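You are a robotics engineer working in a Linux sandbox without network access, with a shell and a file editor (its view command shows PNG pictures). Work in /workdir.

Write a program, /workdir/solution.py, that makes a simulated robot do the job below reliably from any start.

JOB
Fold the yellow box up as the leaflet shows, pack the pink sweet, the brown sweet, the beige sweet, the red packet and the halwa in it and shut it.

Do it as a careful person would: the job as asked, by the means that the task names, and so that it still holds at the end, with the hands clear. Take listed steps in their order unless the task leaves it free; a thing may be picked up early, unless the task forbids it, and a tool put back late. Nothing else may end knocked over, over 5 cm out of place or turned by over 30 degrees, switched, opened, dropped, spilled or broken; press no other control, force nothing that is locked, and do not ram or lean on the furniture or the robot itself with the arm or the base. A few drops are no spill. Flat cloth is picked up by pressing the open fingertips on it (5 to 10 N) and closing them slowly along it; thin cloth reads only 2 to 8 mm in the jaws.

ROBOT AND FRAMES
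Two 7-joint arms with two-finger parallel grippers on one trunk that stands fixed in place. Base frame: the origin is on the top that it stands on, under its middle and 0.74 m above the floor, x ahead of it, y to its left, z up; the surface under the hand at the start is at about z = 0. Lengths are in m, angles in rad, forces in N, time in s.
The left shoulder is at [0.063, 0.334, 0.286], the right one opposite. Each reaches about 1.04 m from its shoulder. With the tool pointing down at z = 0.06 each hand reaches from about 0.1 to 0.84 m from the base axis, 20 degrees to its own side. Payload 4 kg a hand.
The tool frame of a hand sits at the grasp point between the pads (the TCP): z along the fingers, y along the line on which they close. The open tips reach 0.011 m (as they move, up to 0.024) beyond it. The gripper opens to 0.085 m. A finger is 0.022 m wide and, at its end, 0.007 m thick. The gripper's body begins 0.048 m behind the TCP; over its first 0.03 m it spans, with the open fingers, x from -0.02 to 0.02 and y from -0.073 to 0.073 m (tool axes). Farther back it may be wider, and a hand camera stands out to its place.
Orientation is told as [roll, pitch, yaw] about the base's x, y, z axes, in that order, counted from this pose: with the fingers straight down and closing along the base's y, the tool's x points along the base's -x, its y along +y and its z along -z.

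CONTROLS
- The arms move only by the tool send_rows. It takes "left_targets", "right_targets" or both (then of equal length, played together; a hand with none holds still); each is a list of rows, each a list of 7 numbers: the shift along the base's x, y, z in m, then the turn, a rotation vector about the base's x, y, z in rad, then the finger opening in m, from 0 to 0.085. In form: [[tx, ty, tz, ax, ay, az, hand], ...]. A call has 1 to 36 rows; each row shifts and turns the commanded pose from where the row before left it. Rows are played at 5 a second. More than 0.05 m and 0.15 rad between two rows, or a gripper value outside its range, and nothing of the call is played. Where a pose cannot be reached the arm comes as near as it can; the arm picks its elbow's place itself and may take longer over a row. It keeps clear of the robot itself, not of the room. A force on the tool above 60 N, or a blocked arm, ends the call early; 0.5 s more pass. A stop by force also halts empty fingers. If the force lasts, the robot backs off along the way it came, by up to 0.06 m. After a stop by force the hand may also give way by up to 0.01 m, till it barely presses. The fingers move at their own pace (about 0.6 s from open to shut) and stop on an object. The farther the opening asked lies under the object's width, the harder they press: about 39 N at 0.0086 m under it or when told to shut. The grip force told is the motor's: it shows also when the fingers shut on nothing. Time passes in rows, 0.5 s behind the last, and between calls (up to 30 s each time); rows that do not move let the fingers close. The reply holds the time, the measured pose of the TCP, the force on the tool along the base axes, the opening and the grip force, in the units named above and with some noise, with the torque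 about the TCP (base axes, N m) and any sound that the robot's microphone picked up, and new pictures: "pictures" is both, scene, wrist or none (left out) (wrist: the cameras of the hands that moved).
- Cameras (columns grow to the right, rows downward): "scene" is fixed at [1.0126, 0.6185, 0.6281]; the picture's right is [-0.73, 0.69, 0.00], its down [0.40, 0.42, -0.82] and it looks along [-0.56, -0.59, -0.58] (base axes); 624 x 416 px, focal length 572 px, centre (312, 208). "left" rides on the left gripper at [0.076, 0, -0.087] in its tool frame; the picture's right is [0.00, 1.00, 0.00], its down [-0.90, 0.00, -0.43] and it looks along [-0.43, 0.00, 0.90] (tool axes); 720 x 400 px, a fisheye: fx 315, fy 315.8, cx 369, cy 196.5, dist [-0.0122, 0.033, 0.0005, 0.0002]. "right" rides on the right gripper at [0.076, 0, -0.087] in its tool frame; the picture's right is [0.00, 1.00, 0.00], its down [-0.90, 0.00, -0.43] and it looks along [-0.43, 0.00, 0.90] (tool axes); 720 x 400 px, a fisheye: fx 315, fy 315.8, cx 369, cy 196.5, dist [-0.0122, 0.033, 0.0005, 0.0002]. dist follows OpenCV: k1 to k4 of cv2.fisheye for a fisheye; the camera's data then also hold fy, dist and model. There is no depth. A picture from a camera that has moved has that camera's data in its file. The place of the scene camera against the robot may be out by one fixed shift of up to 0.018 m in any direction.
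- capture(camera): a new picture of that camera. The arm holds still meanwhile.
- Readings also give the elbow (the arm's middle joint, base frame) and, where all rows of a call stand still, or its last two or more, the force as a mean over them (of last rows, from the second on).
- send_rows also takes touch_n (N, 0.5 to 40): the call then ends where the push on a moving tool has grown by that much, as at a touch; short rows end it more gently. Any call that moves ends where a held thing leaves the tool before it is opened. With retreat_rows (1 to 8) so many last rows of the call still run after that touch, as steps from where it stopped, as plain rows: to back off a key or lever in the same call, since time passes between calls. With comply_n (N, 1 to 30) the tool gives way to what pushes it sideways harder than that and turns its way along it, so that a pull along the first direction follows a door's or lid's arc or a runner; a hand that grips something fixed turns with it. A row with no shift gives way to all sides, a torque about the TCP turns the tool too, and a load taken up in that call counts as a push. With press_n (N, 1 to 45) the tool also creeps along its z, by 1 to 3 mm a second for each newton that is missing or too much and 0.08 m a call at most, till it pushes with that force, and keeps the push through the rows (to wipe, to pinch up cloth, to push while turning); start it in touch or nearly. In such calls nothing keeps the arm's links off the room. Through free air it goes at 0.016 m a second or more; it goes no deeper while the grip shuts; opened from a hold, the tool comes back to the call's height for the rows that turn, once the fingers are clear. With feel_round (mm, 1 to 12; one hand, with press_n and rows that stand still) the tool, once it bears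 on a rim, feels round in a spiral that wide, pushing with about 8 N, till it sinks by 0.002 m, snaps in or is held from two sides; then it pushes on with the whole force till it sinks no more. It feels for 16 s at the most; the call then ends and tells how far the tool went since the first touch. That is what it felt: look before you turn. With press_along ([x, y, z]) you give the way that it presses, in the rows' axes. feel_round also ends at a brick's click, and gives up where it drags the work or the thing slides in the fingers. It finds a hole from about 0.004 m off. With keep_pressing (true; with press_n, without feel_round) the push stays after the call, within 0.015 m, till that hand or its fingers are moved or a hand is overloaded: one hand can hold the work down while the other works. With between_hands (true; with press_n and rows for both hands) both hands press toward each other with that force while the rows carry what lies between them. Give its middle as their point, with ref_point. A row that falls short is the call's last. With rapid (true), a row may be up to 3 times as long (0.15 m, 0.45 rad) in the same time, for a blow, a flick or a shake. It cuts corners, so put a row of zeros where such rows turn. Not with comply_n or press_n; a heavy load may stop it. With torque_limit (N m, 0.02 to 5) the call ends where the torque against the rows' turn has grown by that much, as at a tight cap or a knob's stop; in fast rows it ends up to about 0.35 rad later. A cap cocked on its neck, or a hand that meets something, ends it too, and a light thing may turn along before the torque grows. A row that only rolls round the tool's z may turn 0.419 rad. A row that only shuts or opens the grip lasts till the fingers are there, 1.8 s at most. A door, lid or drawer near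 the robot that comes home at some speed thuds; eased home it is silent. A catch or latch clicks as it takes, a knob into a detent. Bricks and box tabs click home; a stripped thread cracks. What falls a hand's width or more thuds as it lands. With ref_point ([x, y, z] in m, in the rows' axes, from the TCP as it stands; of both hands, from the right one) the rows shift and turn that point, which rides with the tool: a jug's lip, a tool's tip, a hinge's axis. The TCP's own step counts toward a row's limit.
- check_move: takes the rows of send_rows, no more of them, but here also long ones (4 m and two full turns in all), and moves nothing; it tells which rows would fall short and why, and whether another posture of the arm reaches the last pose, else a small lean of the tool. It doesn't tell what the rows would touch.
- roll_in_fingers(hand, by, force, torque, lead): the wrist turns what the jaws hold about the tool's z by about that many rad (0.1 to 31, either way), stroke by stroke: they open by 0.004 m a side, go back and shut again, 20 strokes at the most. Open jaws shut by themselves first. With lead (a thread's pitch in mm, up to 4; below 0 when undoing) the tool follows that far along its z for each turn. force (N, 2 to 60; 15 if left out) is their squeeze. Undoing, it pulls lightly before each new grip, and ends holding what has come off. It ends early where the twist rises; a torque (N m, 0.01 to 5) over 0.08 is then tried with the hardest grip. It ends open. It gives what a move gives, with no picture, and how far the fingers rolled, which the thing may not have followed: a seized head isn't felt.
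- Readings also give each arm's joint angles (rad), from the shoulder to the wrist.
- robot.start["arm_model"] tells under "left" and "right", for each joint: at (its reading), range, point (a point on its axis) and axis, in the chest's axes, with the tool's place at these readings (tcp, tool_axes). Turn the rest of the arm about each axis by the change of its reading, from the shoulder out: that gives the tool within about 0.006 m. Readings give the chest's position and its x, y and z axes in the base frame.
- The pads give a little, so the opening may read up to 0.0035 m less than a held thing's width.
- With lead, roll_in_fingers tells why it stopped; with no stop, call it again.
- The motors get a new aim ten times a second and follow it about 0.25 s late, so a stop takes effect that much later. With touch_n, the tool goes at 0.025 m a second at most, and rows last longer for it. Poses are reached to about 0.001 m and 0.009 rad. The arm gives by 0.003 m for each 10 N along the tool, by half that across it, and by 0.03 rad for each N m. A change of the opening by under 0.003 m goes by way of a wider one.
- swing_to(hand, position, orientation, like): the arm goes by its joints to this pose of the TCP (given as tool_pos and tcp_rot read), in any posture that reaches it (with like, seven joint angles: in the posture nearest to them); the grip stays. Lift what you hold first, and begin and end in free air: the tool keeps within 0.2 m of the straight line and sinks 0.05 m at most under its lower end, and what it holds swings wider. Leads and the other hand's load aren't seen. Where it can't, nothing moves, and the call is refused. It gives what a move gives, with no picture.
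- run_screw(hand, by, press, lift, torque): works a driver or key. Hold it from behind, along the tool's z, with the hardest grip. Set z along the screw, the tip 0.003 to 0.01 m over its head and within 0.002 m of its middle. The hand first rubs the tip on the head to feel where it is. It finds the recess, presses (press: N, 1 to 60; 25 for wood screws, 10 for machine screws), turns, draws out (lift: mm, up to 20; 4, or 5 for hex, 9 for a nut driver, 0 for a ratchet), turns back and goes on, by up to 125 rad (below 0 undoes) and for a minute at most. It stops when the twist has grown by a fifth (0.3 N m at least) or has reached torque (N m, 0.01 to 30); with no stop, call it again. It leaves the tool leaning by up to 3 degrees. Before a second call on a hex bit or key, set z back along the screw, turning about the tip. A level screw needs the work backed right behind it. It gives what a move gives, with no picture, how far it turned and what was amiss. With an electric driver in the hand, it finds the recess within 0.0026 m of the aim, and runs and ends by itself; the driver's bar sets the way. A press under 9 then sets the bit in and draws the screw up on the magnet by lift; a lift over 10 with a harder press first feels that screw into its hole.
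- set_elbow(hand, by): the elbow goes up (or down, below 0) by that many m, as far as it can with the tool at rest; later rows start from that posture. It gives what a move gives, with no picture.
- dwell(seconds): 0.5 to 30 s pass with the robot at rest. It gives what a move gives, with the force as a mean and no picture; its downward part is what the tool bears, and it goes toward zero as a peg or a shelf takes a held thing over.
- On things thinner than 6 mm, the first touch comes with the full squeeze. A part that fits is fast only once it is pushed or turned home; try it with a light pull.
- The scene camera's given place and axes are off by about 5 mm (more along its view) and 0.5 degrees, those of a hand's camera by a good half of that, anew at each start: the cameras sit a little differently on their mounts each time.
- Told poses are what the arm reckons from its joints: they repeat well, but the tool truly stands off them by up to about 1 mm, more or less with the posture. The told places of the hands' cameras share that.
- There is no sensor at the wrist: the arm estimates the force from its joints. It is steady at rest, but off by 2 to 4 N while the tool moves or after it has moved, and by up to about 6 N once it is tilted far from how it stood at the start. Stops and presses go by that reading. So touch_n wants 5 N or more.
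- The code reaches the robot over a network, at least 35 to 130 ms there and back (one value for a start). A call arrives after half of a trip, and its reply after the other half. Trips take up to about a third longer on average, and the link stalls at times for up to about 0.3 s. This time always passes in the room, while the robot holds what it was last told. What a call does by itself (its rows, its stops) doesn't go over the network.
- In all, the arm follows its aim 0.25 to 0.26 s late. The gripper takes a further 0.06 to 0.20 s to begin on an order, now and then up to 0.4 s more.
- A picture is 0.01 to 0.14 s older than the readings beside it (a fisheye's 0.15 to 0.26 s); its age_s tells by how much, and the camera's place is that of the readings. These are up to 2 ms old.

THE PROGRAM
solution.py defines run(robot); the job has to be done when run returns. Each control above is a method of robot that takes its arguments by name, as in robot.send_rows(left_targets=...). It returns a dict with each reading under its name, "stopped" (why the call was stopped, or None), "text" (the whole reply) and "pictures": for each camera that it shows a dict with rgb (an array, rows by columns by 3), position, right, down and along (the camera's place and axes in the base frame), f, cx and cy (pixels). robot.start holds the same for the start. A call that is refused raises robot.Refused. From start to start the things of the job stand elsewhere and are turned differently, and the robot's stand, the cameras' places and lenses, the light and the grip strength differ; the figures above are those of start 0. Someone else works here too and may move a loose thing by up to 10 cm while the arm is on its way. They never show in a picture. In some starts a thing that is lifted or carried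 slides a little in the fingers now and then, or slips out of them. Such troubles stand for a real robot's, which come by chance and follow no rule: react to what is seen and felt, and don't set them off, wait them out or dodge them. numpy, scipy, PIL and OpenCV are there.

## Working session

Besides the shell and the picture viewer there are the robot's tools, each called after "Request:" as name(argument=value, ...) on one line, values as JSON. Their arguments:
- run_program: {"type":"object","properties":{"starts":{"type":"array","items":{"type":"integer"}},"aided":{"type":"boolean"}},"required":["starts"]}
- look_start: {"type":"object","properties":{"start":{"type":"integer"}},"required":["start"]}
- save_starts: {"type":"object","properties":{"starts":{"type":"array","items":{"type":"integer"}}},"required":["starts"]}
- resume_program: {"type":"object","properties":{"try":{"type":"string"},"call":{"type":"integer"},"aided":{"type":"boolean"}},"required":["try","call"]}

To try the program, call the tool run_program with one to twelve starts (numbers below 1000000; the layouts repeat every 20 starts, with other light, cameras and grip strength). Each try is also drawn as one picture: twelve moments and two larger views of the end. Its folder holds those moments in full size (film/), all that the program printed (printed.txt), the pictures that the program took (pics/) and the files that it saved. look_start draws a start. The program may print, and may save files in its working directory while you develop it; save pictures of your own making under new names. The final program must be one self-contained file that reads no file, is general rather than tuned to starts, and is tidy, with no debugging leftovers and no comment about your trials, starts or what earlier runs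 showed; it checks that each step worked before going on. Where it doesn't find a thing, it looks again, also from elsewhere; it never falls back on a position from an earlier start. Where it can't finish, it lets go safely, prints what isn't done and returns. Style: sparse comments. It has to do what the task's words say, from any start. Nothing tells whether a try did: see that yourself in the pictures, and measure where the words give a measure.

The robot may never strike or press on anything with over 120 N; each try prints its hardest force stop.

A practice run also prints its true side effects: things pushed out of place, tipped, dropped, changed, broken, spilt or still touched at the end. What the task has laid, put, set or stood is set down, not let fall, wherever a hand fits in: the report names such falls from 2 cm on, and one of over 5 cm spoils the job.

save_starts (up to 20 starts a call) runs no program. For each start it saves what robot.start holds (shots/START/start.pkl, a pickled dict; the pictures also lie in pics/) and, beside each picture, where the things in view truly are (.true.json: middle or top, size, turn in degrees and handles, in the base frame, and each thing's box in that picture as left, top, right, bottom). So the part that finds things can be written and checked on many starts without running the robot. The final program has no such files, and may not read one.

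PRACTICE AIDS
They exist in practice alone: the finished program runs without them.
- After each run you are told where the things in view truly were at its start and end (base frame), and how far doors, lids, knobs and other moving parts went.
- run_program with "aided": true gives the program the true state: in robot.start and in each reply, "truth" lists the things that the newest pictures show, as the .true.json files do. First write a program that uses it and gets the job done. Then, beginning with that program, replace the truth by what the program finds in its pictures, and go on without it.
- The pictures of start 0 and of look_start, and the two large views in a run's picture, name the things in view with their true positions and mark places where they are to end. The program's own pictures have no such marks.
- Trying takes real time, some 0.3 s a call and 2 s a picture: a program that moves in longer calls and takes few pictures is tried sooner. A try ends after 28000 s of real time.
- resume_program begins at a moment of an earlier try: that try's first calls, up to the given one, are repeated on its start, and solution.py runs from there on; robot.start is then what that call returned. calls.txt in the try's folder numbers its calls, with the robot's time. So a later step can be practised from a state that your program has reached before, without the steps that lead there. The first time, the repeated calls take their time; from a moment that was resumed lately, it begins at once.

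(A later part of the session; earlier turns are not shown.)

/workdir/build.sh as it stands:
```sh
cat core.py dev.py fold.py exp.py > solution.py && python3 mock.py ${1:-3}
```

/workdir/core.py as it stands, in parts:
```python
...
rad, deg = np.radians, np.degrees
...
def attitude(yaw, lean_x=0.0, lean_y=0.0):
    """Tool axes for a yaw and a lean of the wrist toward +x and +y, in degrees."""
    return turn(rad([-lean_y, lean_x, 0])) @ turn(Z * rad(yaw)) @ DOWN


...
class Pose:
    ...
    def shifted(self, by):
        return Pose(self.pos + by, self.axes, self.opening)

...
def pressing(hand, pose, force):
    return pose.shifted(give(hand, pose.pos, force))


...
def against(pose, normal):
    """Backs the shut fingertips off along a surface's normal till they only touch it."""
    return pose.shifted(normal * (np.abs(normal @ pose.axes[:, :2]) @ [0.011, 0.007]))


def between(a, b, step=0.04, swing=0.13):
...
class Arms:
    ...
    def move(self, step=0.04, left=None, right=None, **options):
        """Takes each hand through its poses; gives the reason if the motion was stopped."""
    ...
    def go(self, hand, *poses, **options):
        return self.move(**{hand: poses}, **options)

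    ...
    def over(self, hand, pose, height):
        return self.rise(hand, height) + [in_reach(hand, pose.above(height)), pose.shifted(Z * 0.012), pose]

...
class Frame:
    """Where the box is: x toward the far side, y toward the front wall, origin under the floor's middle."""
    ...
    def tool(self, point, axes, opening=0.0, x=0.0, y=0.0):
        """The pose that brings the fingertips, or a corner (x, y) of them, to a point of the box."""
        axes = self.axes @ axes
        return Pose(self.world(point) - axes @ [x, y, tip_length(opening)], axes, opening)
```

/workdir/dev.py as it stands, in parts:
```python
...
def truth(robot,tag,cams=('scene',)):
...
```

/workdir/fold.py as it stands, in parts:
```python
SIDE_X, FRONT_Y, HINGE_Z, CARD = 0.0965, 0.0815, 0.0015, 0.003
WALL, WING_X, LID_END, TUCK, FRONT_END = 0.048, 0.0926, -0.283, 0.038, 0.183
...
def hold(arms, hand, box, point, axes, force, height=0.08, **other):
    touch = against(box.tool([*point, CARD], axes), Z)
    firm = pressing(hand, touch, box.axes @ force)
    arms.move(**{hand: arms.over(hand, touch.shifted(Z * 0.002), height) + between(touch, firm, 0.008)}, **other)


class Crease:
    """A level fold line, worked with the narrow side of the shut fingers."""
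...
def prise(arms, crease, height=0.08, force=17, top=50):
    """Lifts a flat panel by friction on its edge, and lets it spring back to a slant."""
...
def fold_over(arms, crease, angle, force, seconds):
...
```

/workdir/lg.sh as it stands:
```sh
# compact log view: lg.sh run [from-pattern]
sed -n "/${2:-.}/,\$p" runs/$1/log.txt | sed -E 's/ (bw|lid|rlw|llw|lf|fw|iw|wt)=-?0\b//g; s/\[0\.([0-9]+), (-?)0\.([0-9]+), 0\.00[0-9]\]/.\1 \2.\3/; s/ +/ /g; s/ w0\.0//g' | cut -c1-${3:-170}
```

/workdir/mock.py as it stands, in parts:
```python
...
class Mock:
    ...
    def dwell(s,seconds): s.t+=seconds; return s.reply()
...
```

```bash
cd /workdir
cat > lid.py <<'EOF'

PACKING_PLACE = Frame(0.575, -0.05, 0)
SLANT = attitude(-270, 0, -25)


def ray(angle):
    return Z * np.sin(rad(angle)) - Y * np.cos(rad(angle))


def lid_hinge(wall):
    return np.array([0, -FRONT_Y, HINGE_Z]) + WALL * ray(wall)


def corner(box, point, force=(0, 0, 0)):
    return pressing('right', box.tool(point, SLANT, x=-0.011), box.axes @ force)


def on_lid(box, wall, lid, radius, force=(0, 0, 0)):
    normal = -ray(wall + lid + 90)
    pose = against(box.tool(lid_hinge(wall) + radius * ray(wall + lid) + normal * CARD / 2, SLANT), box.axes @ normal)
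    return pressing('right', pose, box.axes @ force)


def raise_back(arms, box):
    def at(wall, force):
        point = lid_hinge(wall) + [0, -0.0015, np.interp(wall, [30, 60], [0.009, 0.003])]
        return corner(box, point, -force * ray(wall) + min(3, wall / 3) * ray(wall + 90))
    hinge = lid_hinge(0)
    arms.go('right', corner(box, [0, -0.3, 0.015]), *[corner(box, hinge + 0.138 * ray(a)) for a in range(6, 91, 6)])
    truth(arms.robot, 'lid up')
    arms.go('right', corner(box, hinge + [0, -0.002, 0.02]), at(0, 0), step=0.02)
    arms.go('right', at(0, 5), at(0, 10), at(0, 13), at(0, 13), *[at(b, np.interp(b, [25, 65], [13, 3])) for b in range(4, 69, 4)])
    arms.robot.dwell(seconds=4)
    truth(arms.robot, 'back up')
    arms.go('right', *[at(b, 0) for b in (55, 40, 25)], at(25, 0).shifted(box.axes @ [0, -0.03, 0]))
EOF
echo 'cat core.py dev.py fold.py lid.py exp.py > solution.py && python3 mock.py ${1:-3}' > build.sh
cat > exp.py <<'EOF'
def run(robot):
    CUR['want']=PACKING_PLACE; arms=Arms(robot); box=truth(robot,'start'); arms.aim['right'].opening=0; arms.aim['left'].opening=0
    axes=attitude(-270)
    touch=against(box.tool([0,-0.185,CARD],attitude(-90,-8,28)),Z); arms.aim['left']=pressing('left',touch,box.axes@[0,-11,-45])
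    c=Crease('right',box,(0,LID_END),-Y,TUCK,axes)
    fold_over(arms,c,103,8,5)
    box=truth(robot,'rest')
    hold(arms,'left',box,(0,0.018),attitude(-90,-8,28),[0,-7,-38]); box=truth(robot,'held')
    c=Crease('right',box,(0,-FRONT_Y-WALL),-Y,0.155,axes)
    prise(arms,c,force=10,top=42)
    box=truth(robot,'released')
    raise_back(arms,box); box=truth(robot,'rest')
    top=box.tool([0,0.087,0.0495],attitude(-90,-8,30))
    arms.go('left',*arms.over('left',top.shifted(Z*0.004),0.08),*between(top,pressing('left',top,box.axes@[0,-5,-25]),0.008)); truth(robot,'held')
    arms.go('right',on_lid(box,20,30,0.014))
    for w,l,r in ((35,35,0.012),(50,42,0.012),(70,50,0.011),(90,55,0.008)):
        arms.go('right',on_lid(box,w,l,r,ray(w+l+90)*np.interp(w,[50,90],[0,4])),step=0.005); truth(robot,'%d %d'%(w,l))
    arms.go('right',on_lid(box,90,65,0.0,[0,8,-18]),step=0.004); truth(robot,'firm')
    G=attitude(-90,-5,6)
    face=lambda y,z: box.tool([0,y,z],G,x=-0.011)
    arms.go('left',top,top.shifted([0,0.01,0.006]),face(0.115,0.075),face(0.10,0.085),step=0.012); truth(robot,'let go',('scene','left','right'))
    for y,z in ((0.088,0.082),(0.08,0.073),(0.074,0.063),(0.07,0.055)):
        arms.go('left',face(y,z),step=0.005); truth(robot,'lead')
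    arms.go('left',pressing('left',face(0.07,0.0535),box.axes@[0,-6,-12]),step=0.005); truth(robot,'guide')
    for l,r,f in ((70,0.025,12),(76,0.045,13),(80,0.06,13)):
        arms.go('right',on_lid(box,90,l,r,[0,7,-f]),step=0.005); truth(robot,'down %d'%l)
    arms.go('left',face(0.072,0.054),face(0.085,0.058),step=0.004); truth(robot,'guide off')
    for l,r,f in ((85,0.08,10),(90,0.11,10),(90,0.13,15)):
        arms.go('right',on_lid(box,90,l,r,[0,5,-f]),step=0.005); truth(robot,'down %d'%l)
    robot.dwell(seconds=3)
    arms.go('right',on_lid(box,90,90,0.13),on_lid(box,90,87,0.13),step=0.005); truth(robot,'eased')
    arms.move(right=[on_lid(box,90,70,0.14),on_lid(box,80,50,0.14)],left=[face(0.13,0.12)]); truth(robot,'off')
    robot.dwell(seconds=30); truth(robot,'end',('scene','left','right'))
EOF
sh build.sh 11 | tail
```

```text
ok: t=150 calls=41 pics=0
```

Request:
resume_program(try="022_start11", call=139, aided=true)

```text
start 11: the program ran to its end; ended at 394 s after 71 calls; force stops 0; side effects: none; picture: runs/026_start11/film.png
truly, at the start (base frame, m): yellow box middle [0.6, 0.009, 0.002], turned 149.0 degrees; sweet middle [0.296, 0.451, 0.014], turned -13.0 degrees; yellow box inside top [0.599, 0.007, 0.003], turned 149.0 degrees; sweet middle [0.389, 0.429, 0.014], turned -13.0 degrees; sweet middle [0.481, 0.408, 0.013], turned -13.0 degrees; red packet middle [0.416, 0.339, 0.014], turned -13.0 degrees; halwa middle [0.318, 0.361, 0.015], turned -103.0 degrees; sweet box leaflet middle [0.263, -0.007, 0.133], turned 78.0 degrees; sweet tray middle [0.376, 0.389, 0.005], turned -103.0 degrees; yellow box right back ear middle [0.442, -0.018, 0.002], turned to 0.0 degrees (shut 90.0, open 0.0); yellow box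 right side middle [0.497, 0.072, 0.002], turned to 0.0 degrees (shut 90.0, open 0.0); yellow box right lid wing middle [0.396, -0.112, 0.002], turned to 0.0 degrees (shut 90.0, open 0.0); yellow box right front ear middle [0.553, 0.163, 0.002], turned to -0.0 degrees (shut 90.0, open 0.0); yellow box back wall middle [0.545, -0.082, 0.002], turned to -0.0 degrees (shut 90.0, open 0.0); yellow box lid middle [0.492, -0.167, 0.002], turned to 0.0 degrees (shut 90.0, open 0.0); yellow box front wall middle [0.655, 0.099, 0.002], turned to -0.0 degrees (shut 90.0, open 0.0)
truly, at the end (base frame, m): yellow box middle [0.577, -0.046, 0.002], turned -180.0 degrees; sweet middle [0.296, 0.451, 0.014], turned -13.0 degrees; yellow box inside top [0.577, -0.048, 0.003], turned -180.0 degrees; sweet middle [0.389, 0.429, 0.014], turned -13.0 degrees; sweet middle [0.481, 0.408, 0.013], turned -13.0 degrees; red packet middle [0.416, 0.339, 0.014], turned -13.0 degrees; halwa middle [0.318, 0.361, 0.015], turned -103.0 degrees; yellow box wall top middle [0.576, 0.033, 0.05], turned to 77.6 degrees (shut 90.0, open 0.0); yellow box front wall middle [0.576, 0.036, 0.026], turned to 89.5 degrees (shut 90.0, open 0.0); yellow box inner wall middle [0.576, 0.029, 0.027], turned to 101.3 degrees (shut 90.0, open 0.0); yellow box right front ear middle [0.509, 0.032, 0.026], turned to 89.6 degrees (shut 90.0, open 0.0); yellow box right side middle [0.48, -0.046, 0.026], turned to 88.8 degrees (shut 90.0, open 0.0); yellow box left side middle [0.674, -0.046, 0.026], turned to 88.8 degrees (shut 90.0, open 0.0); yellow box right back ear middle [0.506, -0.129, 0.026], turned to 79.1 degrees (shut 90.0, open 0.0); yellow box left back ear middle [0.647, -0.129, 0.026], turned to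 79.3 degrees (shut 90.0, open 0.0); yellow box back wall middle [0.577, -0.152, 0.002], turned to -0.0 degrees (shut 90.0, open 0.0)
truly, parts that move: yellow box right back ear turns from 90 (shut) to 0 (open) degrees: 0 at the start, 0 to 79.2 on the way, 79.1 at the end; yellow box right side turns from 90 (shut) to 0 (open) degrees: 0 at the start, 0 to 88.8 on the way, 88.8 at the end; yellow box right lid wing turns from 90 (shut) to 0 (open) degrees: 0 at the start, 0 to 102 on the way, 101.9 at the end; yellow box right front ear turns from 90 (shut) to 0 (open) degrees: -0 at the start, -0 to 89.6 on the way, 89.6 at the end; yellow box back wall turns from 90 (shut) to 0 (open) degrees: -0 at the start, -0.1 to 0.5 on the way, -0 at the end; yellow box lid turns from 90 (shut) to 0 (open) degrees: 0 at the start, -0.6 to 0.1 on the way, 0 at the end; yellow box front wall turns from 90 (shut) to 0 (open) degrees: -0 at the start, -0 to 90.5 on the way, 89.5 at the end; yellow box lid flap turns from 90 (shut) to 0 (open) degrees: 32.3 at the start, 0.4 to 113.5 on the way, 19.9 at the end
```

```bash
cd /workdir && sh lg.sh 026_start11 . 300 | sed -E 's/ (lbe|rbe|lfe|rfe|ls|rs|wt|iw|fw)=[0-9]+//g; s/ (llw|rlw)=102//g'; tail -1 runs/026_start11/calls.txt
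```

```text
# start .576 -.044 -180.0 0 lf=32
 281.9 r tip[ 0 -285 27] e3/0 F[ 1 -4 -1] 
# over .576 -.044 -180.0 0 lf=114
 289.9 r tip[ 0 -314 59] e1/0 F[ 0 1 -3] 
# rest .576 -.044 -180.0 0 lf=65
 294.2 l tip[ 1 18 8] e25/1 F[-3 5 32] 
# held .576 -.044 -180.0 0 lf=65
 297.5 r tip[ 1 -291 3] e7/1 F[ 1 -6 7] 
 300.9 r tip[ -1 -247 102] e1/0 F[2 0 0] 
# prised False .576 -.045 -180.0 0 lid=-1 lf=20
 302.6 r tip[ 0 -303 12] e1/0 F[0 0 0] 
# released .576 -.045 -180.0 0 lid=-1 lf=16
 307.1 r tip[ 0 -140 136] e1/0 F[-1 1 -2] 
# lid up .576 -.045 -180.0 0 lf=20
 309.3 r tip[ 0 -142 8] e2/0 F[-1 1 1] 
 314.1 r tip[ -1 -108 44] e1/0 F[ 0 1 -1] 
# back up .577 -.045 -180.0 0 lf=20
 321.0 r tip[ -1 -165 28] e1/0 F[ 0 1 -3] 
# rest .577 -.045 -180.0 0 lf=20
 324.1 l tip[ 0 85 48] e15/1 F[-2 0 18] 
# held .577 -.045 -180.0 0 lf=20
 325.0 r tip[ 0 -145 21] e0/0 F[-1 1 -1] 
 326.4 r tip[ 0 -136 36] e0/0 F[-1 -1 -1] 
# 35 35 .577 -.045 -180.0 0
 328.0 r tip[ 0 -123 51] e1/0 F[-2 -1 0] 
# 50 42 .577 -.045 -180.0 0
 329.9 r tip[ 0 -97 60] e1/0 F[0 1 0] 
# 70 50 .577 -.045 -180.0 0
 332.4 r tip[ -1 -75 56] e1/0 F[-1 0 -1] 
# 90 55 .577 -.045 -180.0 0
 333.9 r tip[ -5 -76 40] e1/0 F[ 0 0 -1] 
# firm .577 -.045 -180.0 0
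 336.4 l tip[ 2 111 83] e2/0 F[0 1 0] 
# let go .577 -.045 -180.0 0
 338.0 l tip[ 2 99 81] e2/0 F[ 0 0 -2] 
# lead .577 -.045 -180.0 0
 339.3 l tip[ 2 91 72] e2/0 F[-1 1 0] 
# lead .577 -.045 -180.0 0
 340.6 l tip[ 1 84 61] e1/0 F[0 0 0] 
# lead .577 -.045 -180.0 0
 341.8 l tip[ 2 81 54] e2/0 F[0 0 1] 
# lead .577 -.045 -180.0 0
 343.1 l tip[ 1 78 52] e8/1 F[0 2 7] 
# guide .577 -.046 -180.0 0
 345.1 r tip[ -4 -52 54] e1/0 F[-1 1 -1] 
# down 70 .577 -.046 -180.0 0 lf=20
 346.9 r tip[ -4 -32 57] e1/0 F[-1 0 -2] 
# down 76 .577 -.046 -180.0 0 lf=20
 348.4 r tip[ -4 -17 57] e1/0 F[0 1 0] 
# down 80 .577 -.046 -180.0 0
 350.5 l tip[ 1 97 57] e1/0 F[ 1 -2 -1] 
# guide off .577 -.046 -180.0 0
 352.0 r tip[-3 3 56] e1/0 F[-1 1 -1] 
# down 85 .577 -.046 -180.0 0
 354.2 r tip[-3 34 49] e1/0 F[-2 1 -1] 
# down 90 .577 -.046 -180.0 0
 355.7 r tip[-4 52 46] e1/0 F[ 0 1 -2] 
# down 90 .577 -.046 -180.0 0
 361.0 r tip[ 0 50 62] e1/0 F[-1 1 -1] 
# eased .577 -.046 -180.0 0 lf=20
 362.5 l tip[ 2 142 119] e2/0 F[-1 -1 1] r tip[ -1 -3 160] e1/0 F[ 0 2 -1] 
# off .577 -.046 -180.0 0
# end .577 -.046 -180.0 0
210 393.6 s capture
```

```bash
cd /workdir
python3 - <<'EOF'
s=open('lid.py').read()
s=s.replace("""corner(box, [0, -0.3, 0.015]), *[corner(box, hinge + 0.138 * ray(a)) for a in range(6, 91, 6)])""",
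"""corner(box, [0, -0.32, 0.06]), corner(box, [0, -0.315, 0.011]),
            *[corner(box, hinge + np.interp(a, [4, 12, 45], [0.158, 0.152, 0.138]) * ray(a)) for a in (4, 7, *range(10, 91, 5))])""")
open('lid.py','w').write(s)
s=open('exp.py').read()
a=s.index("    c=Crease('right',box,(0,LID_END)"); b=s.index("    hold(arms,'left',box,(0,0.018)")
s=s[:a]+s[b:]
a=s.index("    c=Crease('right',box,(0,-FRONT_Y-WALL)"); b=s.index("    raise_back(")
s=s[:a]+s[b:]
open('exp.py','w').write(s)
EOF
sh build.sh 11 | tail; grep -n ' 289\.' runs/026_start11/calls.txt
```

```text
ok: t=130 calls=35 pics=0
144:144 289.9 s send_rows
145:145 289.9 s capture
```

```bash
cd /workdir && ls && cat core.py && cat build.sh lg.sh
```

```text
build.sh
core.py
dev.py
exp.py
exp_007.py
exp_008.py
exp_013.py
fitc.py
fold.py
lg.sh
lib0.py
lid.py
mock.py
pics
runs
shape.py
sheet.py
shots
solution.py
start0
tools.py
v
import numpy as np
from scipy.spatial.transform import Rotation

rad, deg = np.radians, np.degrees
X, Y, Z = np.eye(3)
DOWN = np.diag([-1.0, 1.0, -1.0])
HANDS = ('left', 'right')
TIP = 0.0238
YAW_MID = rad(-145)
SHOULDER = {'left': np.array([0.063, 0.334, 0.286]), 'right': np.array([0.063, -0.334, 0.286])}
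WRIST_TO_TIP, REACH = 0.333, 0.69
COMPLIANCE = np.array([[0.69, 0, 0.25], [0, 0.95, 0], [0.25, 0, 0.67]]) / 1000


def turn(vec):
    return Rotation.from_rotvec(vec).as_matrix()


def rotvec(matrix):
    return Rotation.from_matrix(matrix).as_rotvec()


def wrap(angle, mid=0.0):
    return (angle - mid + np.pi) % (2 * np.pi) - np.pi + mid


def unit(v):
    return np.asarray(v, float) / np.linalg.norm(v)


def attitude(yaw, lean_x=0.0, lean_y=0.0):
    """Tool axes for a yaw and a lean of the wrist toward +x and +y, in degrees."""
    return turn(rad([-lean_y, lean_x, 0])) @ turn(Z * rad(yaw)) @ DOWN


def split(axes):
    """Tilt (a rotation vector) and yaw of the tool, the yaw within the wrist's range."""
    side = np.cross(-Z, axes[:, 2])
    tilt = side / max(np.linalg.norm(side), 1e-9) * np.arccos(np.clip(-axes[2, 2], -1, 1))
    flat = turn(-tilt) @ axes
    return tilt, wrap(np.arctan2(-flat[0, 1], flat[1, 1]), YAW_MID)


def tip_length(opening):
    return np.interp(opening, [0, 0.02, 0.04, 0.06, 0.085], [TIP, 0.0234, 0.0216, 0.0182, 0.011])


class Pose:
    def __init__(self, pos, axes, opening):
        self.pos, self.axes, self.opening = np.array(pos, float), axes, float(opening)

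    def shifted(self, by):
        return Pose(self.pos + by, self.axes, self.opening)

    def opened(self, opening):
        return Pose(self.pos, self.axes, opening)

    def above(self, height):
        return self.shifted(Z * max(0, height - self.tip()[2]))

    def tip(self, x=0.0, y=0.0):
        return self.pos + self.axes @ [x, y, tip_length(self.opening)]


def give(hand, pos, force):
    """How far beyond a contact the arm must aim to press on it with this force."""
    out = unit((pos - SHOULDER[hand]) * [1, 1, 0])
    basis = np.array([out, np.cross(Z, out), Z])
    beyond = basis.T @ COMPLIANCE @ basis @ force
    return beyond * min(1, 0.029 / (np.linalg.norm(beyond) + 1e-9))


def pressing(hand, pose, force):
    return pose.shifted(give(hand, pose.pos, force))


def in_reach(hand, pose):
    """Leans the tool about its tip toward the shoulder where the arm would be too stretched."""
    tip, axes = pose.tip(), pose.axes
    for _ in range(3):
        home = SHOULDER[hand] - (tip - WRIST_TO_TIP * axes[:, 2])
        excess = max(np.linalg.norm(home) - REACH, 0)
        axes = turn(unit(np.cross(-axes[:, 2], home)) * excess / WRIST_TO_TIP) @ axes
    return Pose(tip - axes[:, 2] * tip_length(pose.opening), axes, pose.opening)


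def against(pose, normal):
    """Backs the shut fingertips off along a surface's normal till they only touch it."""
    return pose.shifted(normal * (np.abs(normal @ pose.axes[:, :2]) @ [0.011, 0.007]))


def between(a, b, step=0.04, swing=0.13):
    (tilt_a, yaw_a), (tilt_b, yaw_b) = split(a.axes), split(b.axes)
    angle = np.hypot(np.linalg.norm(tilt_b - tilt_a), yaw_b - yaw_a)
    n = int(max(1, np.ceil(np.linalg.norm(b.pos - a.pos) / step), np.ceil(angle / swing)))
    while True:
        poses = [Pose(a.pos + t * (b.pos - a.pos),
                      turn(tilt_a + t * (tilt_b - tilt_a)) @ turn(Z * (yaw_a + t * (yaw_b - yaw_a))) @ DOWN,
                      a.opening + t * (b.opening - a.opening)) for t in np.arange(1, n + 1) / n]
        if all(np.linalg.norm(rotvec(q.axes @ p.axes.T)) < 0.148 for p, q in zip([a] + poses, poses)):
            return poses
        n += 1


class Arms:
    def __init__(self, robot):
        self.robot, self.reply, self.aim, self.sounds = robot, robot.start, {}, []
        for hand in HANDS:
            self.aim[hand] = self.pose(hand)

    def pose(self, hand):
        axes = Rotation.from_euler('xyz', self.reply[hand + '_tcp_rot']).as_matrix() @ DOWN
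        return Pose(self.reply[hand + '_tool_pos'], axes, np.clip(self.width(hand), 0, 0.085))

    def width(self, hand):
        return self.reply[hand + '_grip_width']

    def force(self, hand):
        return np.array(self.reply[hand + '_force'])

    def resync(self, hand):
        self.aim[hand] = self.pose(hand).opened(self.aim[hand].opening)

    def path(self, hand, poses, step=0.04):
        rows, last = [], self.aim[hand]
        for pose in poses:
            rows += between(last, pose, step)
            last = pose
        return rows

    def move(self, step=0.04, left=None, right=None, **options):
        """Takes each hand through its poses; gives the reason if the motion was stopped."""
        paths = {h: self.path(h, p, step) for h, p in zip(HANDS, (left, right)) if p}
        count = max(map(len, paths.values()))
        for first in range(0, count, 36):
            targets = {}
            for hand, poses in paths.items():
                rows = targets[hand + '_targets'] = []
                for i in range(first, min(count, first + 36)):
                    a, b = self.aim[hand], poses[min(i, len(poses) - 1)]
                    rows.append([*map(float, b.pos - a.pos), *map(float, rotvec(b.axes @ a.axes.T)), b.opening])
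                    self.aim[hand] = b
            self.reply = self.robot.send_rows(**targets, **options)
            trace(self, paths, options)
            if self.reply['stopped']:
                for hand in paths:
                    self.resync(hand)
                return self.reply['stopped']

    def go(self, hand, *poses, **options):
        return self.move(**{hand: poses}, **options)

    def rise(self, hand, height):
        """The way up till the fingertips are at this height, first easing off whatever they press on."""
        here, lag = self.aim[hand], self.lag(hand)
        eased = between(here, here.shifted(lag), 0.012) if np.linalg.norm(lag) > 0.004 else [here]
        return eased + [in_reach(hand, eased[-1].above(height))]

    def over(self, hand, pose, height):
        return self.rise(hand, height) + [in_reach(hand, pose.above(height)), pose.shifted(Z * 0.012), pose]

    def lag(self, hand):
        return self.pose(hand).pos - self.aim[hand].pos

    def swing(self, hand, pose, like):
        angles = Rotation.from_matrix(pose.axes @ DOWN).as_euler('xyz')
        self.reply = self.robot.swing_to(hand=hand, position=list(map(float, pose.pos)),
                                         orientation=list(map(float, angles)), like=like)
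        self.resync(hand)


class Frame:
    """Where the box is: x toward the far side, y toward the front wall, origin under the floor's middle."""

    def __init__(self, x, y, yaw):
        self.origin, self.yaw = np.array([x, y, 0.0]), yaw
        self.axes = turn(Z * yaw)

    def world(self, point):
        return self.origin + np.asarray(point, float) @ self.axes.T

    def local(self, point):
        return (np.asarray(point, float) - self.origin) @ self.axes

    def tool(self, point, axes, opening=0.0, x=0.0, y=0.0):
        """The pose that brings the fingertips, or a corner (x, y) of them, to a point of the box."""
        axes = self.axes @ axes
        return Pose(self.world(point) - axes @ [x, y, tip_length(opening)], axes, opening)
cat core.py dev.py fold.py lid.py exp.py > solution.py && python3 mock.py ${1:-3}
# compact log view: lg.sh run [from-pattern]
sed -n "/${2:-.}/,\$p" runs/$1/log.txt | sed -E 's/ (bw|lid|rlw|llw|lf|fw|iw|wt)=-?0\b//g; s/\[0\.([0-9]+), (-?)0\.([0-9]+), 0\.00[0-9]\]/.\1 \2.\3/; s/ +/ /g; s/ w0\.0//g' | cut -c1-${3:-170}
```

```bash
cd /workdir && cat fold.py lid.py exp.py dev.py
```

```text
SIDE_X, FRONT_Y, HINGE_Z, CARD = 0.0965, 0.0815, 0.0015, 0.003
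WALL, WING_X, LID_END, TUCK, FRONT_END = 0.048, 0.0926, -0.283, 0.038, 0.183
FOLDING_PLACE = Frame(0.58, -0.15, 0)
LEFT_HOLD, RIGHT_HOLD = attitude(-90, -8, 30), attitude(-270, 0, -30)


def slide(arms, box, goal):
    """One stroke of dragging the card under two fingertips."""
    spin = np.clip(1.5 * wrap(goal.yaw - box.yaw), -rad(64), rad(64))
    shift = 1.15 * (goal.origin - box.origin)
    steps = int(max(np.linalg.norm(shift) / 0.012, abs(spin) / 0.09)) + 2
    down, stroke = {}, {}
    for hand, side, axes in (('left', 1, attitude(-90, 0, 18)), ('right', -1, attitude(-270, 0, -18))):
        tips = [box.origin + t * shift + side * 0.11 * turn(Z * spin * (t - 0.5)) @ Y + Z * CARD
                for t in np.linspace(0, 1, steps + 1)]
        touch = [against(Pose(tip - axes[:, 2] * TIP, axes, 0), Z) for tip in tips]
        down[hand] = arms.over(hand, touch[0].shifted(Z * 0.002), 0.08)
        stroke[hand] = [pressing(hand, touch[0], -14 * Z)] * 2
        stroke[hand] += [pressing(hand, b, 6 * unit(b.pos - a.pos + 1e-6) - 14 * Z) for a, b in zip(touch, touch[1:])]
        stroke[hand] += [stroke[hand][-1], touch[-1], touch[-1].shifted(Z * 0.03)]
    arms.move(**down)
    arms.move(**stroke)


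def hold(arms, hand, box, point, axes, force, height=0.08, **other):
    touch = against(box.tool([*point, CARD], axes), Z)
    firm = pressing(hand, touch, box.axes @ force)
    arms.move(**{hand: arms.over(hand, touch.shifted(Z * 0.002), height) + between(touch, firm, 0.008)}, **other)


class Crease:
    """A level fold line, worked with the narrow side of the shut fingers."""

    def __init__(self, hand, box, hinge, out, reach, axes, overlap=0.012):
        self.hand, self.box, self.out, self.reach, self.axes, self.overlap = hand, box, out, reach, axes, overlap
        self.hinge = np.array([*hinge, HINGE_Z])

    def place(self, point, force=(0, 0, 0)):
        pose = self.box.tool(self.hinge + point, self.axes, x=-0.011 * np.sign(self.axes[:, 0] @ self.out))
        return pressing(self.hand, pose, self.box.axes @ force)

    def at(self, angle, radius, inward=0.0, onward=0.0):
        along = self.out * np.cos(rad(angle)) + Z * np.sin(rad(angle))
        across = Z * np.cos(rad(angle)) - self.out * np.sin(rad(angle))
        return self.place(radius * along - CARD / 2 * across, onward * across - inward * along)

    def beside(self, angle):
        r, a = self.reach, rad(angle)
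        return self.place(self.out * (r * np.cos(a) + CARD / 2 * np.sin(a)) + Z * max(0.002, r * np.sin(a) - self.overlap),
                          -4 * self.out)


def prise(arms, crease, height=0.08, force=17, top=50):
    """Lifts a flat panel by friction on its edge, and lets it spring back to a slant."""
    hand, r = crease.hand, crease.reach
    poses = arms.over(hand, crease.at(0, r + 0.007).shifted(Z * 0.002), height)
    poses += [crease.at(0, r + 0.007, 0, -3), crease.at(0, r + 0.003, 0, -3)]
    poses += [crease.at(0, r, force * t, -3) for t in (0, 0.3, 0.6, 1, 1)]
    arms.go(hand, *poses)
    arms.go(hand, *[crease.at(a, r, force, min(a / 4, 4)) for a in np.linspace(0, top, 14)])
    lifted = np.linalg.norm(arms.lag(hand)) > 0.005
    truth(arms.robot, 'prised %s' % lifted)
    arms.go(hand, crease.at(top, r + 0.008), crease.at(top / 2, r + 0.008), crease.at(4, r + 0.008))
    return lifted


def fold_over(arms, crease, angle, force, seconds):
    hand, radius = crease.hand, crease.reach - crease.overlap
    arc = np.linspace(90, angle, 8)
    arms.go(hand, *[crease.beside(a) for a in range(2, 90, 6)],
            *[crease.at(a, radius, 0, np.interp(a, [angle - 15, angle], [7, force])) for a in arc])
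    arms.robot.dwell(seconds=seconds)
    truth(arms.robot, 'over')
    back = [crease.at(a, radius) for a in np.linspace(angle - 15, 0.6 * angle - 20, 6)]
    arms.go(hand, *back, back[-1].shifted(Z * 0.04))


def fold_ear(arms, hand, box, side, end, angle=138):
    axes = attitude(-180, side * 4, end * 24)
    poses = []
    for a in rad([-45, -30, -15, *np.arange(0, angle, 9), angle, angle - 25, angle - 50, angle - 70]):
        along = end * Y * np.cos(a) - side * X * np.sin(a)
        normal = side * X * np.cos(a) + end * Y * np.sin(a)
        height = np.interp(deg(a), [25, 80], [0.012, 0.026])
        point = np.array([side * (SIDE_X + 0.002), end * 0.0785, height]) + along * 0.04 + normal * CARD / 2
        poses.append(against(box.tool(point, axes), box.axes @ normal))
    arms.go(hand, *arms.over(hand, poses[0], 0.075), *poses[1:-3])
    arms.robot.dwell(seconds=4)
    truth(arms.robot, 'ear over')
    arms.go(hand, *poses[-3:], poses[-1].shifted(Z * 0.05))


def roll_front(arms, box):
    """One fingertip leads the inner wall up and over; the other comes down behind the front wall."""
    def lead(hinge_z, radius, angle, opening):
        point = [0, FRONT_Y + radius * np.cos(rad(angle)), hinge_z + radius * np.sin(rad(angle))]
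        return box.tool(point, attitude(-180, 0, 35), opening, y=opening / 2 + 0.007)

    def straddle(inner, outer, force):
        (y0, z0), (y1, z1) = np.array([inner, outer]) / 1000
        opening, lean = np.hypot(y1 - y0, z0 - z1), deg(np.arctan2(z0 - z1, y1 - y0))
        pose = box.tool([0, y0, z0], attitude(-180, 0, lean), opening, y=opening / 2)
        return pressing('left', pose, -force * Z)

    arms.go('left', *arms.over('left', lead(0.0095, 0.112, 0, 0), 0.05), lead(0.0095, 0.1, 0, 0), lead(0.0095, 0.091, 1, 0),
            *[lead(HINGE_Z, np.interp(a, [10, 40], [0.09, 0.087]), a, np.interp(a, [45, 100], [0, 0.042])) for a in range(10, 108, 5)])
    truth(arms.robot, 'front 90')
    arms.robot.dwell(seconds=2)
    arms.go('left', *[lead(HINGE_Z + WALL, 0.043, a, 0.042) for a in (132, 140, 148)], straddle((45, 64), (85, 38), 3))
    truth(arms.robot, 'rolled 160')
    arms.go('left', straddle((44, 53), (86, 30), 5), step=0.003)
    truth(arms.robot, 'rolled 180')
    arms.go('left', straddle((46, 42), (85, 26), 5), step=0.003)
    truth(arms.robot, 'rolled 200')
    if np.linalg.norm(arms.lag('left')) > 0.009: return
    arms.go('left', straddle((53, 29), (84, 25), 4), step=0.003)
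    truth(arms.robot, 'rolled 225')
    if np.linalg.norm(arms.lag('left')) > 0.009: return
    arms.go('left', straddle((58, 23), (84, 23), 2), straddle((62, 19), (84, 19), 0), straddle((66, 16), (84, 16), 0))
    truth(arms.robot, 'rolled 250')
    arms.go('left', *[straddle((78 - w, 16), (78 + w, 16), 0) for w in (7, 5, 3, 1)])
    truth(arms.robot, 'squeezed')


def behind_lid(box, hinge_z, radius, angle):
    """The slanted right fingers against the outside of the lid, on an arc about the back fold or the lid's."""
    along = Z * np.sin(rad(angle)) - Y * np.cos(rad(angle))
    normal = -Z * np.cos(rad(angle)) - Y * np.sin(rad(angle))
    point = [0, -FRONT_Y, hinge_z] + along * radius + normal * CARD / 2
    pose = against(box.tool(point, attitude(-270, 0, -35)), box.axes @ normal)
    return pose.above(0.009)


def lid_arc(box, first):
    return [behind_lid(box, HINGE_Z, np.interp(a, [0, 10, 115], [0.185, 0.166, 0.176]), a) for a in range(first, 116, 5)]

PACKING_PLACE = Frame(0.575, -0.05, 0)
SLANT = attitude(-270, 0, -25)


def ray(angle):
    return Z * np.sin(rad(angle)) - Y * np.cos(rad(angle))


def lid_hinge(wall):
    return np.array([0, -FRONT_Y, HINGE_Z]) + WALL * ray(wall)


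def corner(box, point, force=(0, 0, 0)):
    return pressing('right', box.tool(point, SLANT, x=-0.011), box.axes @ force)


def on_lid(box, wall, lid, radius, force=(0, 0, 0)):
    normal = -ray(wall + lid + 90)
    pose = against(box.tool(lid_hinge(wall) + radius * ray(wall + lid) + normal * CARD / 2, SLANT), box.axes @ normal)
    return pressing('right', pose, box.axes @ force)


def raise_back(arms, box):
    def at(wall, force):
        point = lid_hinge(wall) + [0, -0.0015, np.interp(wall, [30, 60], [0.009, 0.003])]
        return corner(box, point, -force * ray(wall) + min(3, wall / 3) * ray(wall + 90))
    hinge = lid_hinge(0)
    arms.go('right', corner(box, [0, -0.32, 0.06]), corner(box, [0, -0.315, 0.011]),
            *[corner(box, hinge + np.interp(a, [4, 12, 45], [0.158, 0.152, 0.138]) * ray(a)) for a in (4, 7, *range(10, 91, 5))])
    truth(arms.robot, 'lid up')
    arms.go('right', corner(box, hinge + [0, -0.002, 0.02]), at(0, 0), step=0.02)
    arms.go('right', at(0, 5), at(0, 10), at(0, 13), at(0, 13), *[at(b, np.interp(b, [25, 65], [13, 3])) for b in range(4, 69, 4)])
    arms.robot.dwell(seconds=4)
    truth(arms.robot, 'back up')
    arms.go('right', *[at(b, 0) for b in (55, 40, 25)], at(25, 0).shifted(box.axes @ [0, -0.03, 0]))
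def run(robot):
    CUR['want']=PACKING_PLACE; arms=Arms(robot); box=truth(robot,'start'); arms.aim['right'].opening=0; arms.aim['left'].opening=0
    axes=attitude(-270)
    touch=against(box.tool([0,-0.185,CARD],attitude(-90,-8,28)),Z); arms.aim['left']=pressing('left',touch,box.axes@[0,-11,-45])
    hold(arms,'left',box,(0,0.018),attitude(-90,-8,28),[0,-7,-38]); box=truth(robot,'held')
    raise_back(arms,box); box=truth(robot,'rest')
    top=box.tool([0,0.087,0.0495],attitude(-90,-8,30))
    arms.go('left',*arms.over('left',top.shifted(Z*0.004),0.08),*between(top,pressing('left',top,box.axes@[0,-5,-25]),0.008)); truth(robot,'held')
    arms.go('right',on_lid(box,20,30,0.014))
    for w,l,r in ((35,35,0.012),(50,42,0.012),(70,50,0.011),(90,55,0.008)):
        arms.go('right',on_lid(box,w,l,r,ray(w+l+90)*np.interp(w,[50,90],[0,4])),step=0.005); truth(robot,'%d %d'%(w,l))
    arms.go('right',on_lid(box,90,65,0.0,[0,8,-18]),step=0.004); truth(robot,'firm')
    G=attitude(-90,-5,6)
    face=lambda y,z: box.tool([0,y,z],G,x=-0.011)
    arms.go('left',top,top.shifted([0,0.01,0.006]),face(0.115,0.075),face(0.10,0.085),step=0.012); truth(robot,'let go',('scene','left','right'))
    for y,z in ((0.088,0.082),(0.08,0.073),(0.074,0.063),(0.07,0.055)):
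        arms.go('left',face(y,z),step=0.005); truth(robot,'lead')
    arms.go('left',pressing('left',face(0.07,0.0535),box.axes@[0,-6,-12]),step=0.005); truth(robot,'guide')
    for l,r,f in ((70,0.025,12),(76,0.045,13),(80,0.06,13)):
        arms.go('right',on_lid(box,90,l,r,[0,7,-f]),step=0.005); truth(robot,'down %d'%l)
    arms.go('left',face(0.072,0.054),face(0.085,0.058),step=0.004); truth(robot,'guide off')
    for l,r,f in ((85,0.08,10),(90,0.11,10),(90,0.13,15)):
        arms.go('right',on_lid(box,90,l,r,[0,5,-f]),step=0.005); truth(robot,'down %d'%l)
    robot.dwell(seconds=3)
    arms.go('right',on_lid(box,90,90,0.13),on_lid(box,90,87,0.13),step=0.005); truth(robot,'eased')
    arms.move(right=[on_lid(box,90,70,0.14),on_lid(box,80,50,0.14)],left=[face(0.13,0.12)]); truth(robot,'off')
    robot.dwell(seconds=30); truth(robot,'end',('scene','left','right'))
import time, sys, re
LOG=open('log.txt','w'); T0=time.time()
np.set_printoptions(precision=4,suppress=True,linewidth=200)
def log(*a):
    print(*a,file=LOG); LOG.flush()
VERB=[True]; CUR={}
def trace(arms,paths,options):
    r=arms.reply; s=''
    for h in paths:
        m=arms.pose(h); a=arms.aim[h]; B=CUR.get('box') or Frame(0,0,0)
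        s+=' %s tip%s e%.0f/%.0f F%s w%.1f'%(h[0],(B.local(m.tip())*1000).round().astype(int),np.linalg.norm(m.pos-a.pos)*1000,deg(np.linalg.norm(rotvec(m.axes@a.axes.T))),(arms.force(h)@B.axes).round().astype(int),arms.width(h)*1000)
    extra=[l for l in r['text'].split('\n') if not re.match(r'(left_|right_|chest|clock|left joints allow|right joints allow)',l)]
    log('  %.1f%s'%(r['clock'],s),' | '.join(e[:150] for e in extra).replace('the force on the tool changed by as much as was asked; the commanded pose now lies on the row\'s line, as far along as th','TOUCH'))
TRUTH={}
def truth(robot,tag,cams=('scene',)):
    seen={}
    if type(robot).__name__=='Mock' and 'want' in CUR: return CUR['want']
    for cam in cams:
        o=robot.capture(camera=cam)
        for t in o.get('truth',[]): TRUTH[t['name']]=t; seen[t['name']]=t
    b=TRUTH['yellow box']
    ab=lambda n:''.join(w[0] for w in n[11:].split()) if n[11:]!='lid' else 'lid'
    log('#',tag,b['centre'],b['yaw'],b['tilt'],' '.join('%s=%.0f'%(ab(n),t['now']) for n,t in sorted(seen.items()) if 'now' in t))
    return true_frame()
def true_frame():
    b=TRUTH['yellow box']; yaw=rad(b['yaw']+180); c=np.array(b['centre'])
    if 'yellow box inside' in TRUTH and b['size'][2]>0.01: pass
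    CUR['box']=Frame(c[0],c[1],wrap(yaw)); return CUR['box']
def joints(arms):
    log('   q',arms.reply['left_joint angles'],arms.reply['right_joint angles'])
def layout(robot):
    b=[t for t in robot.start['truth'] if t['name']=='yellow box'][0]
    return int(np.argmin(np.linalg.norm(np.array(LAYOUTS)-b['centre'][:2],axis=1)))
LAYOUTS=[[0.544, -0.019], [0.553, -0.084], [0.575, 0.099], [0.54, -0.046], [0.536, -0.065], [0.546, -0.129], [0.54, -0.089], [0.607, -0.142], [0.551, 0.004], [0.543, -0.017], [0.576, -0.124], [0.6, 0.009], [0.612, 0.002], [0.564, 0.013], [0.546, 0.046], [0.582, -0.095], [0.567, -0.145], [0.597, -0.001], [0.568, -0.037], [0.608, -0.094]]
```

Request:
resume_program(try="026_start11", call=144, aided=true)

```text
start 11: the program ran to its end; ended at 385 s after 61 calls; force stops 0; side effects: none; picture: runs/027_start11/film.png
truly, at the start (base frame, m): yellow box middle [0.6, 0.009, 0.002], turned 149.0 degrees; sweet middle [0.296, 0.451, 0.014], turned -13.0 degrees; yellow box inside top [0.599, 0.007, 0.003], turned 149.0 degrees; sweet middle [0.389, 0.429, 0.014], turned -13.0 degrees; sweet middle [0.481, 0.408, 0.013], turned -13.0 degrees; red packet middle [0.416, 0.339, 0.014], turned -13.0 degrees; halwa middle [0.318, 0.361, 0.015], turned -103.0 degrees; sweet box leaflet middle [0.263, -0.007, 0.133], turned 78.0 degrees; sweet tray middle [0.376, 0.389, 0.005], turned -103.0 degrees; yellow box right back ear middle [0.442, -0.018, 0.002], turned to 0.0 degrees (shut 90.0, open 0.0); yellow box right side middle [0.497, 0.072, 0.002], turned to 0.0 degrees (shut 90.0, open 0.0); yellow box right lid wing middle [0.396, -0.112, 0.002], turned to 0.0 degrees (shut 90.0, open 0.0); yellow box right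 front ear middle [0.553, 0.163, 0.002], turned to -0.0 degrees (shut 90.0, open 0.0); yellow box back wall middle [0.545, -0.082, 0.002], turned to -0.0 degrees (shut 90.0, open 0.0); yellow box lid middle [0.492, -0.167, 0.002], turned to 0.0 degrees (shut 90.0, open 0.0); yellow box front wall middle [0.655, 0.099, 0.002], turned to -0.0 degrees (shut 90.0, open 0.0)
truly, at the end (base frame, m): yellow box middle [0.576, -0.045, 0.002], turned -180.0 degrees; sweet middle [0.296, 0.451, 0.014], turned -13.0 degrees; yellow box inside top [0.576, -0.047, 0.003], turned -180.0 degrees; sweet middle [0.389, 0.429, 0.014], turned -13.0 degrees; sweet middle [0.481, 0.408, 0.013], turned -13.0 degrees; red packet middle [0.416, 0.339, 0.014], turned -13.0 degrees; halwa middle [0.318, 0.361, 0.015], turned -103.0 degrees; yellow box wall top middle [0.576, 0.033, 0.05], turned to 77.5 degrees (shut 90.0, open 0.0); yellow box front wall middle [0.576, 0.037, 0.026], turned to 89.5 degrees (shut 90.0, open 0.0); yellow box inner wall middle [0.576, 0.03, 0.027], turned to 101.4 degrees (shut 90.0, open 0.0); yellow box left front ear middle [0.644, 0.034, 0.026], turned to 89.6 degrees (shut 90.0, open 0.0); yellow box right front ear middle [0.508, 0.033, 0.026], turned to 89.6 degrees (shut 90.0, open 0.0); yellow box left side middle [0.673, -0.045, 0.026], turned to 88.8 degrees (shut 90.0, open 0.0); yellow box left back ear middle [0.647, -0.128, 0.026], turned to 79.4 degrees (shut 90.0, open 0.0); yellow box right side middle [0.479, -0.045, 0.026], turned to 88.8 degrees (shut 90.0, open 0.0); yellow box right back ear middle [0.506, -0.129, 0.026], turned to 79.1 degrees (shut 90.0, open 0.0)
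truly, parts that move: yellow box right back ear turns from 90 (shut) to 0 (open) degrees: 0 at the start, 0 to 79.2 on the way, 79.1 at the end; yellow box right side turns from 90 (shut) to 0 (open) degrees: 0 at the start, 0 to 88.8 on the way, 88.8 at the end; yellow box right lid wing turns from 90 (shut) to 0 (open) degrees: 0 at the start, 0 to 102 on the way, 101.9 at the end; yellow box right front ear turns from 90 (shut) to 0 (open) degrees: -0 at the start, -0 to 89.6 on the way, 89.6 at the end; yellow box back wall turns from 90 (shut) to 0 (open) degrees: -0 at the start, -0.1 to 0.4 on the way, -0 at the end; yellow box lid turns from 90 (shut) to 0 (open) degrees: 0 at the start, -0.5 to 0.1 on the way, 0 at the end; yellow box front wall turns from 90 (shut) to 0 (open) degrees: -0 at the start, -0 to 90.5 on the way, 89.5 at the end; yellow box lid flap turns from 90 (shut) to 0 (open) degrees: 32.3 at the start, 32.3 to 113.5 on the way, 65.3 at the end
```

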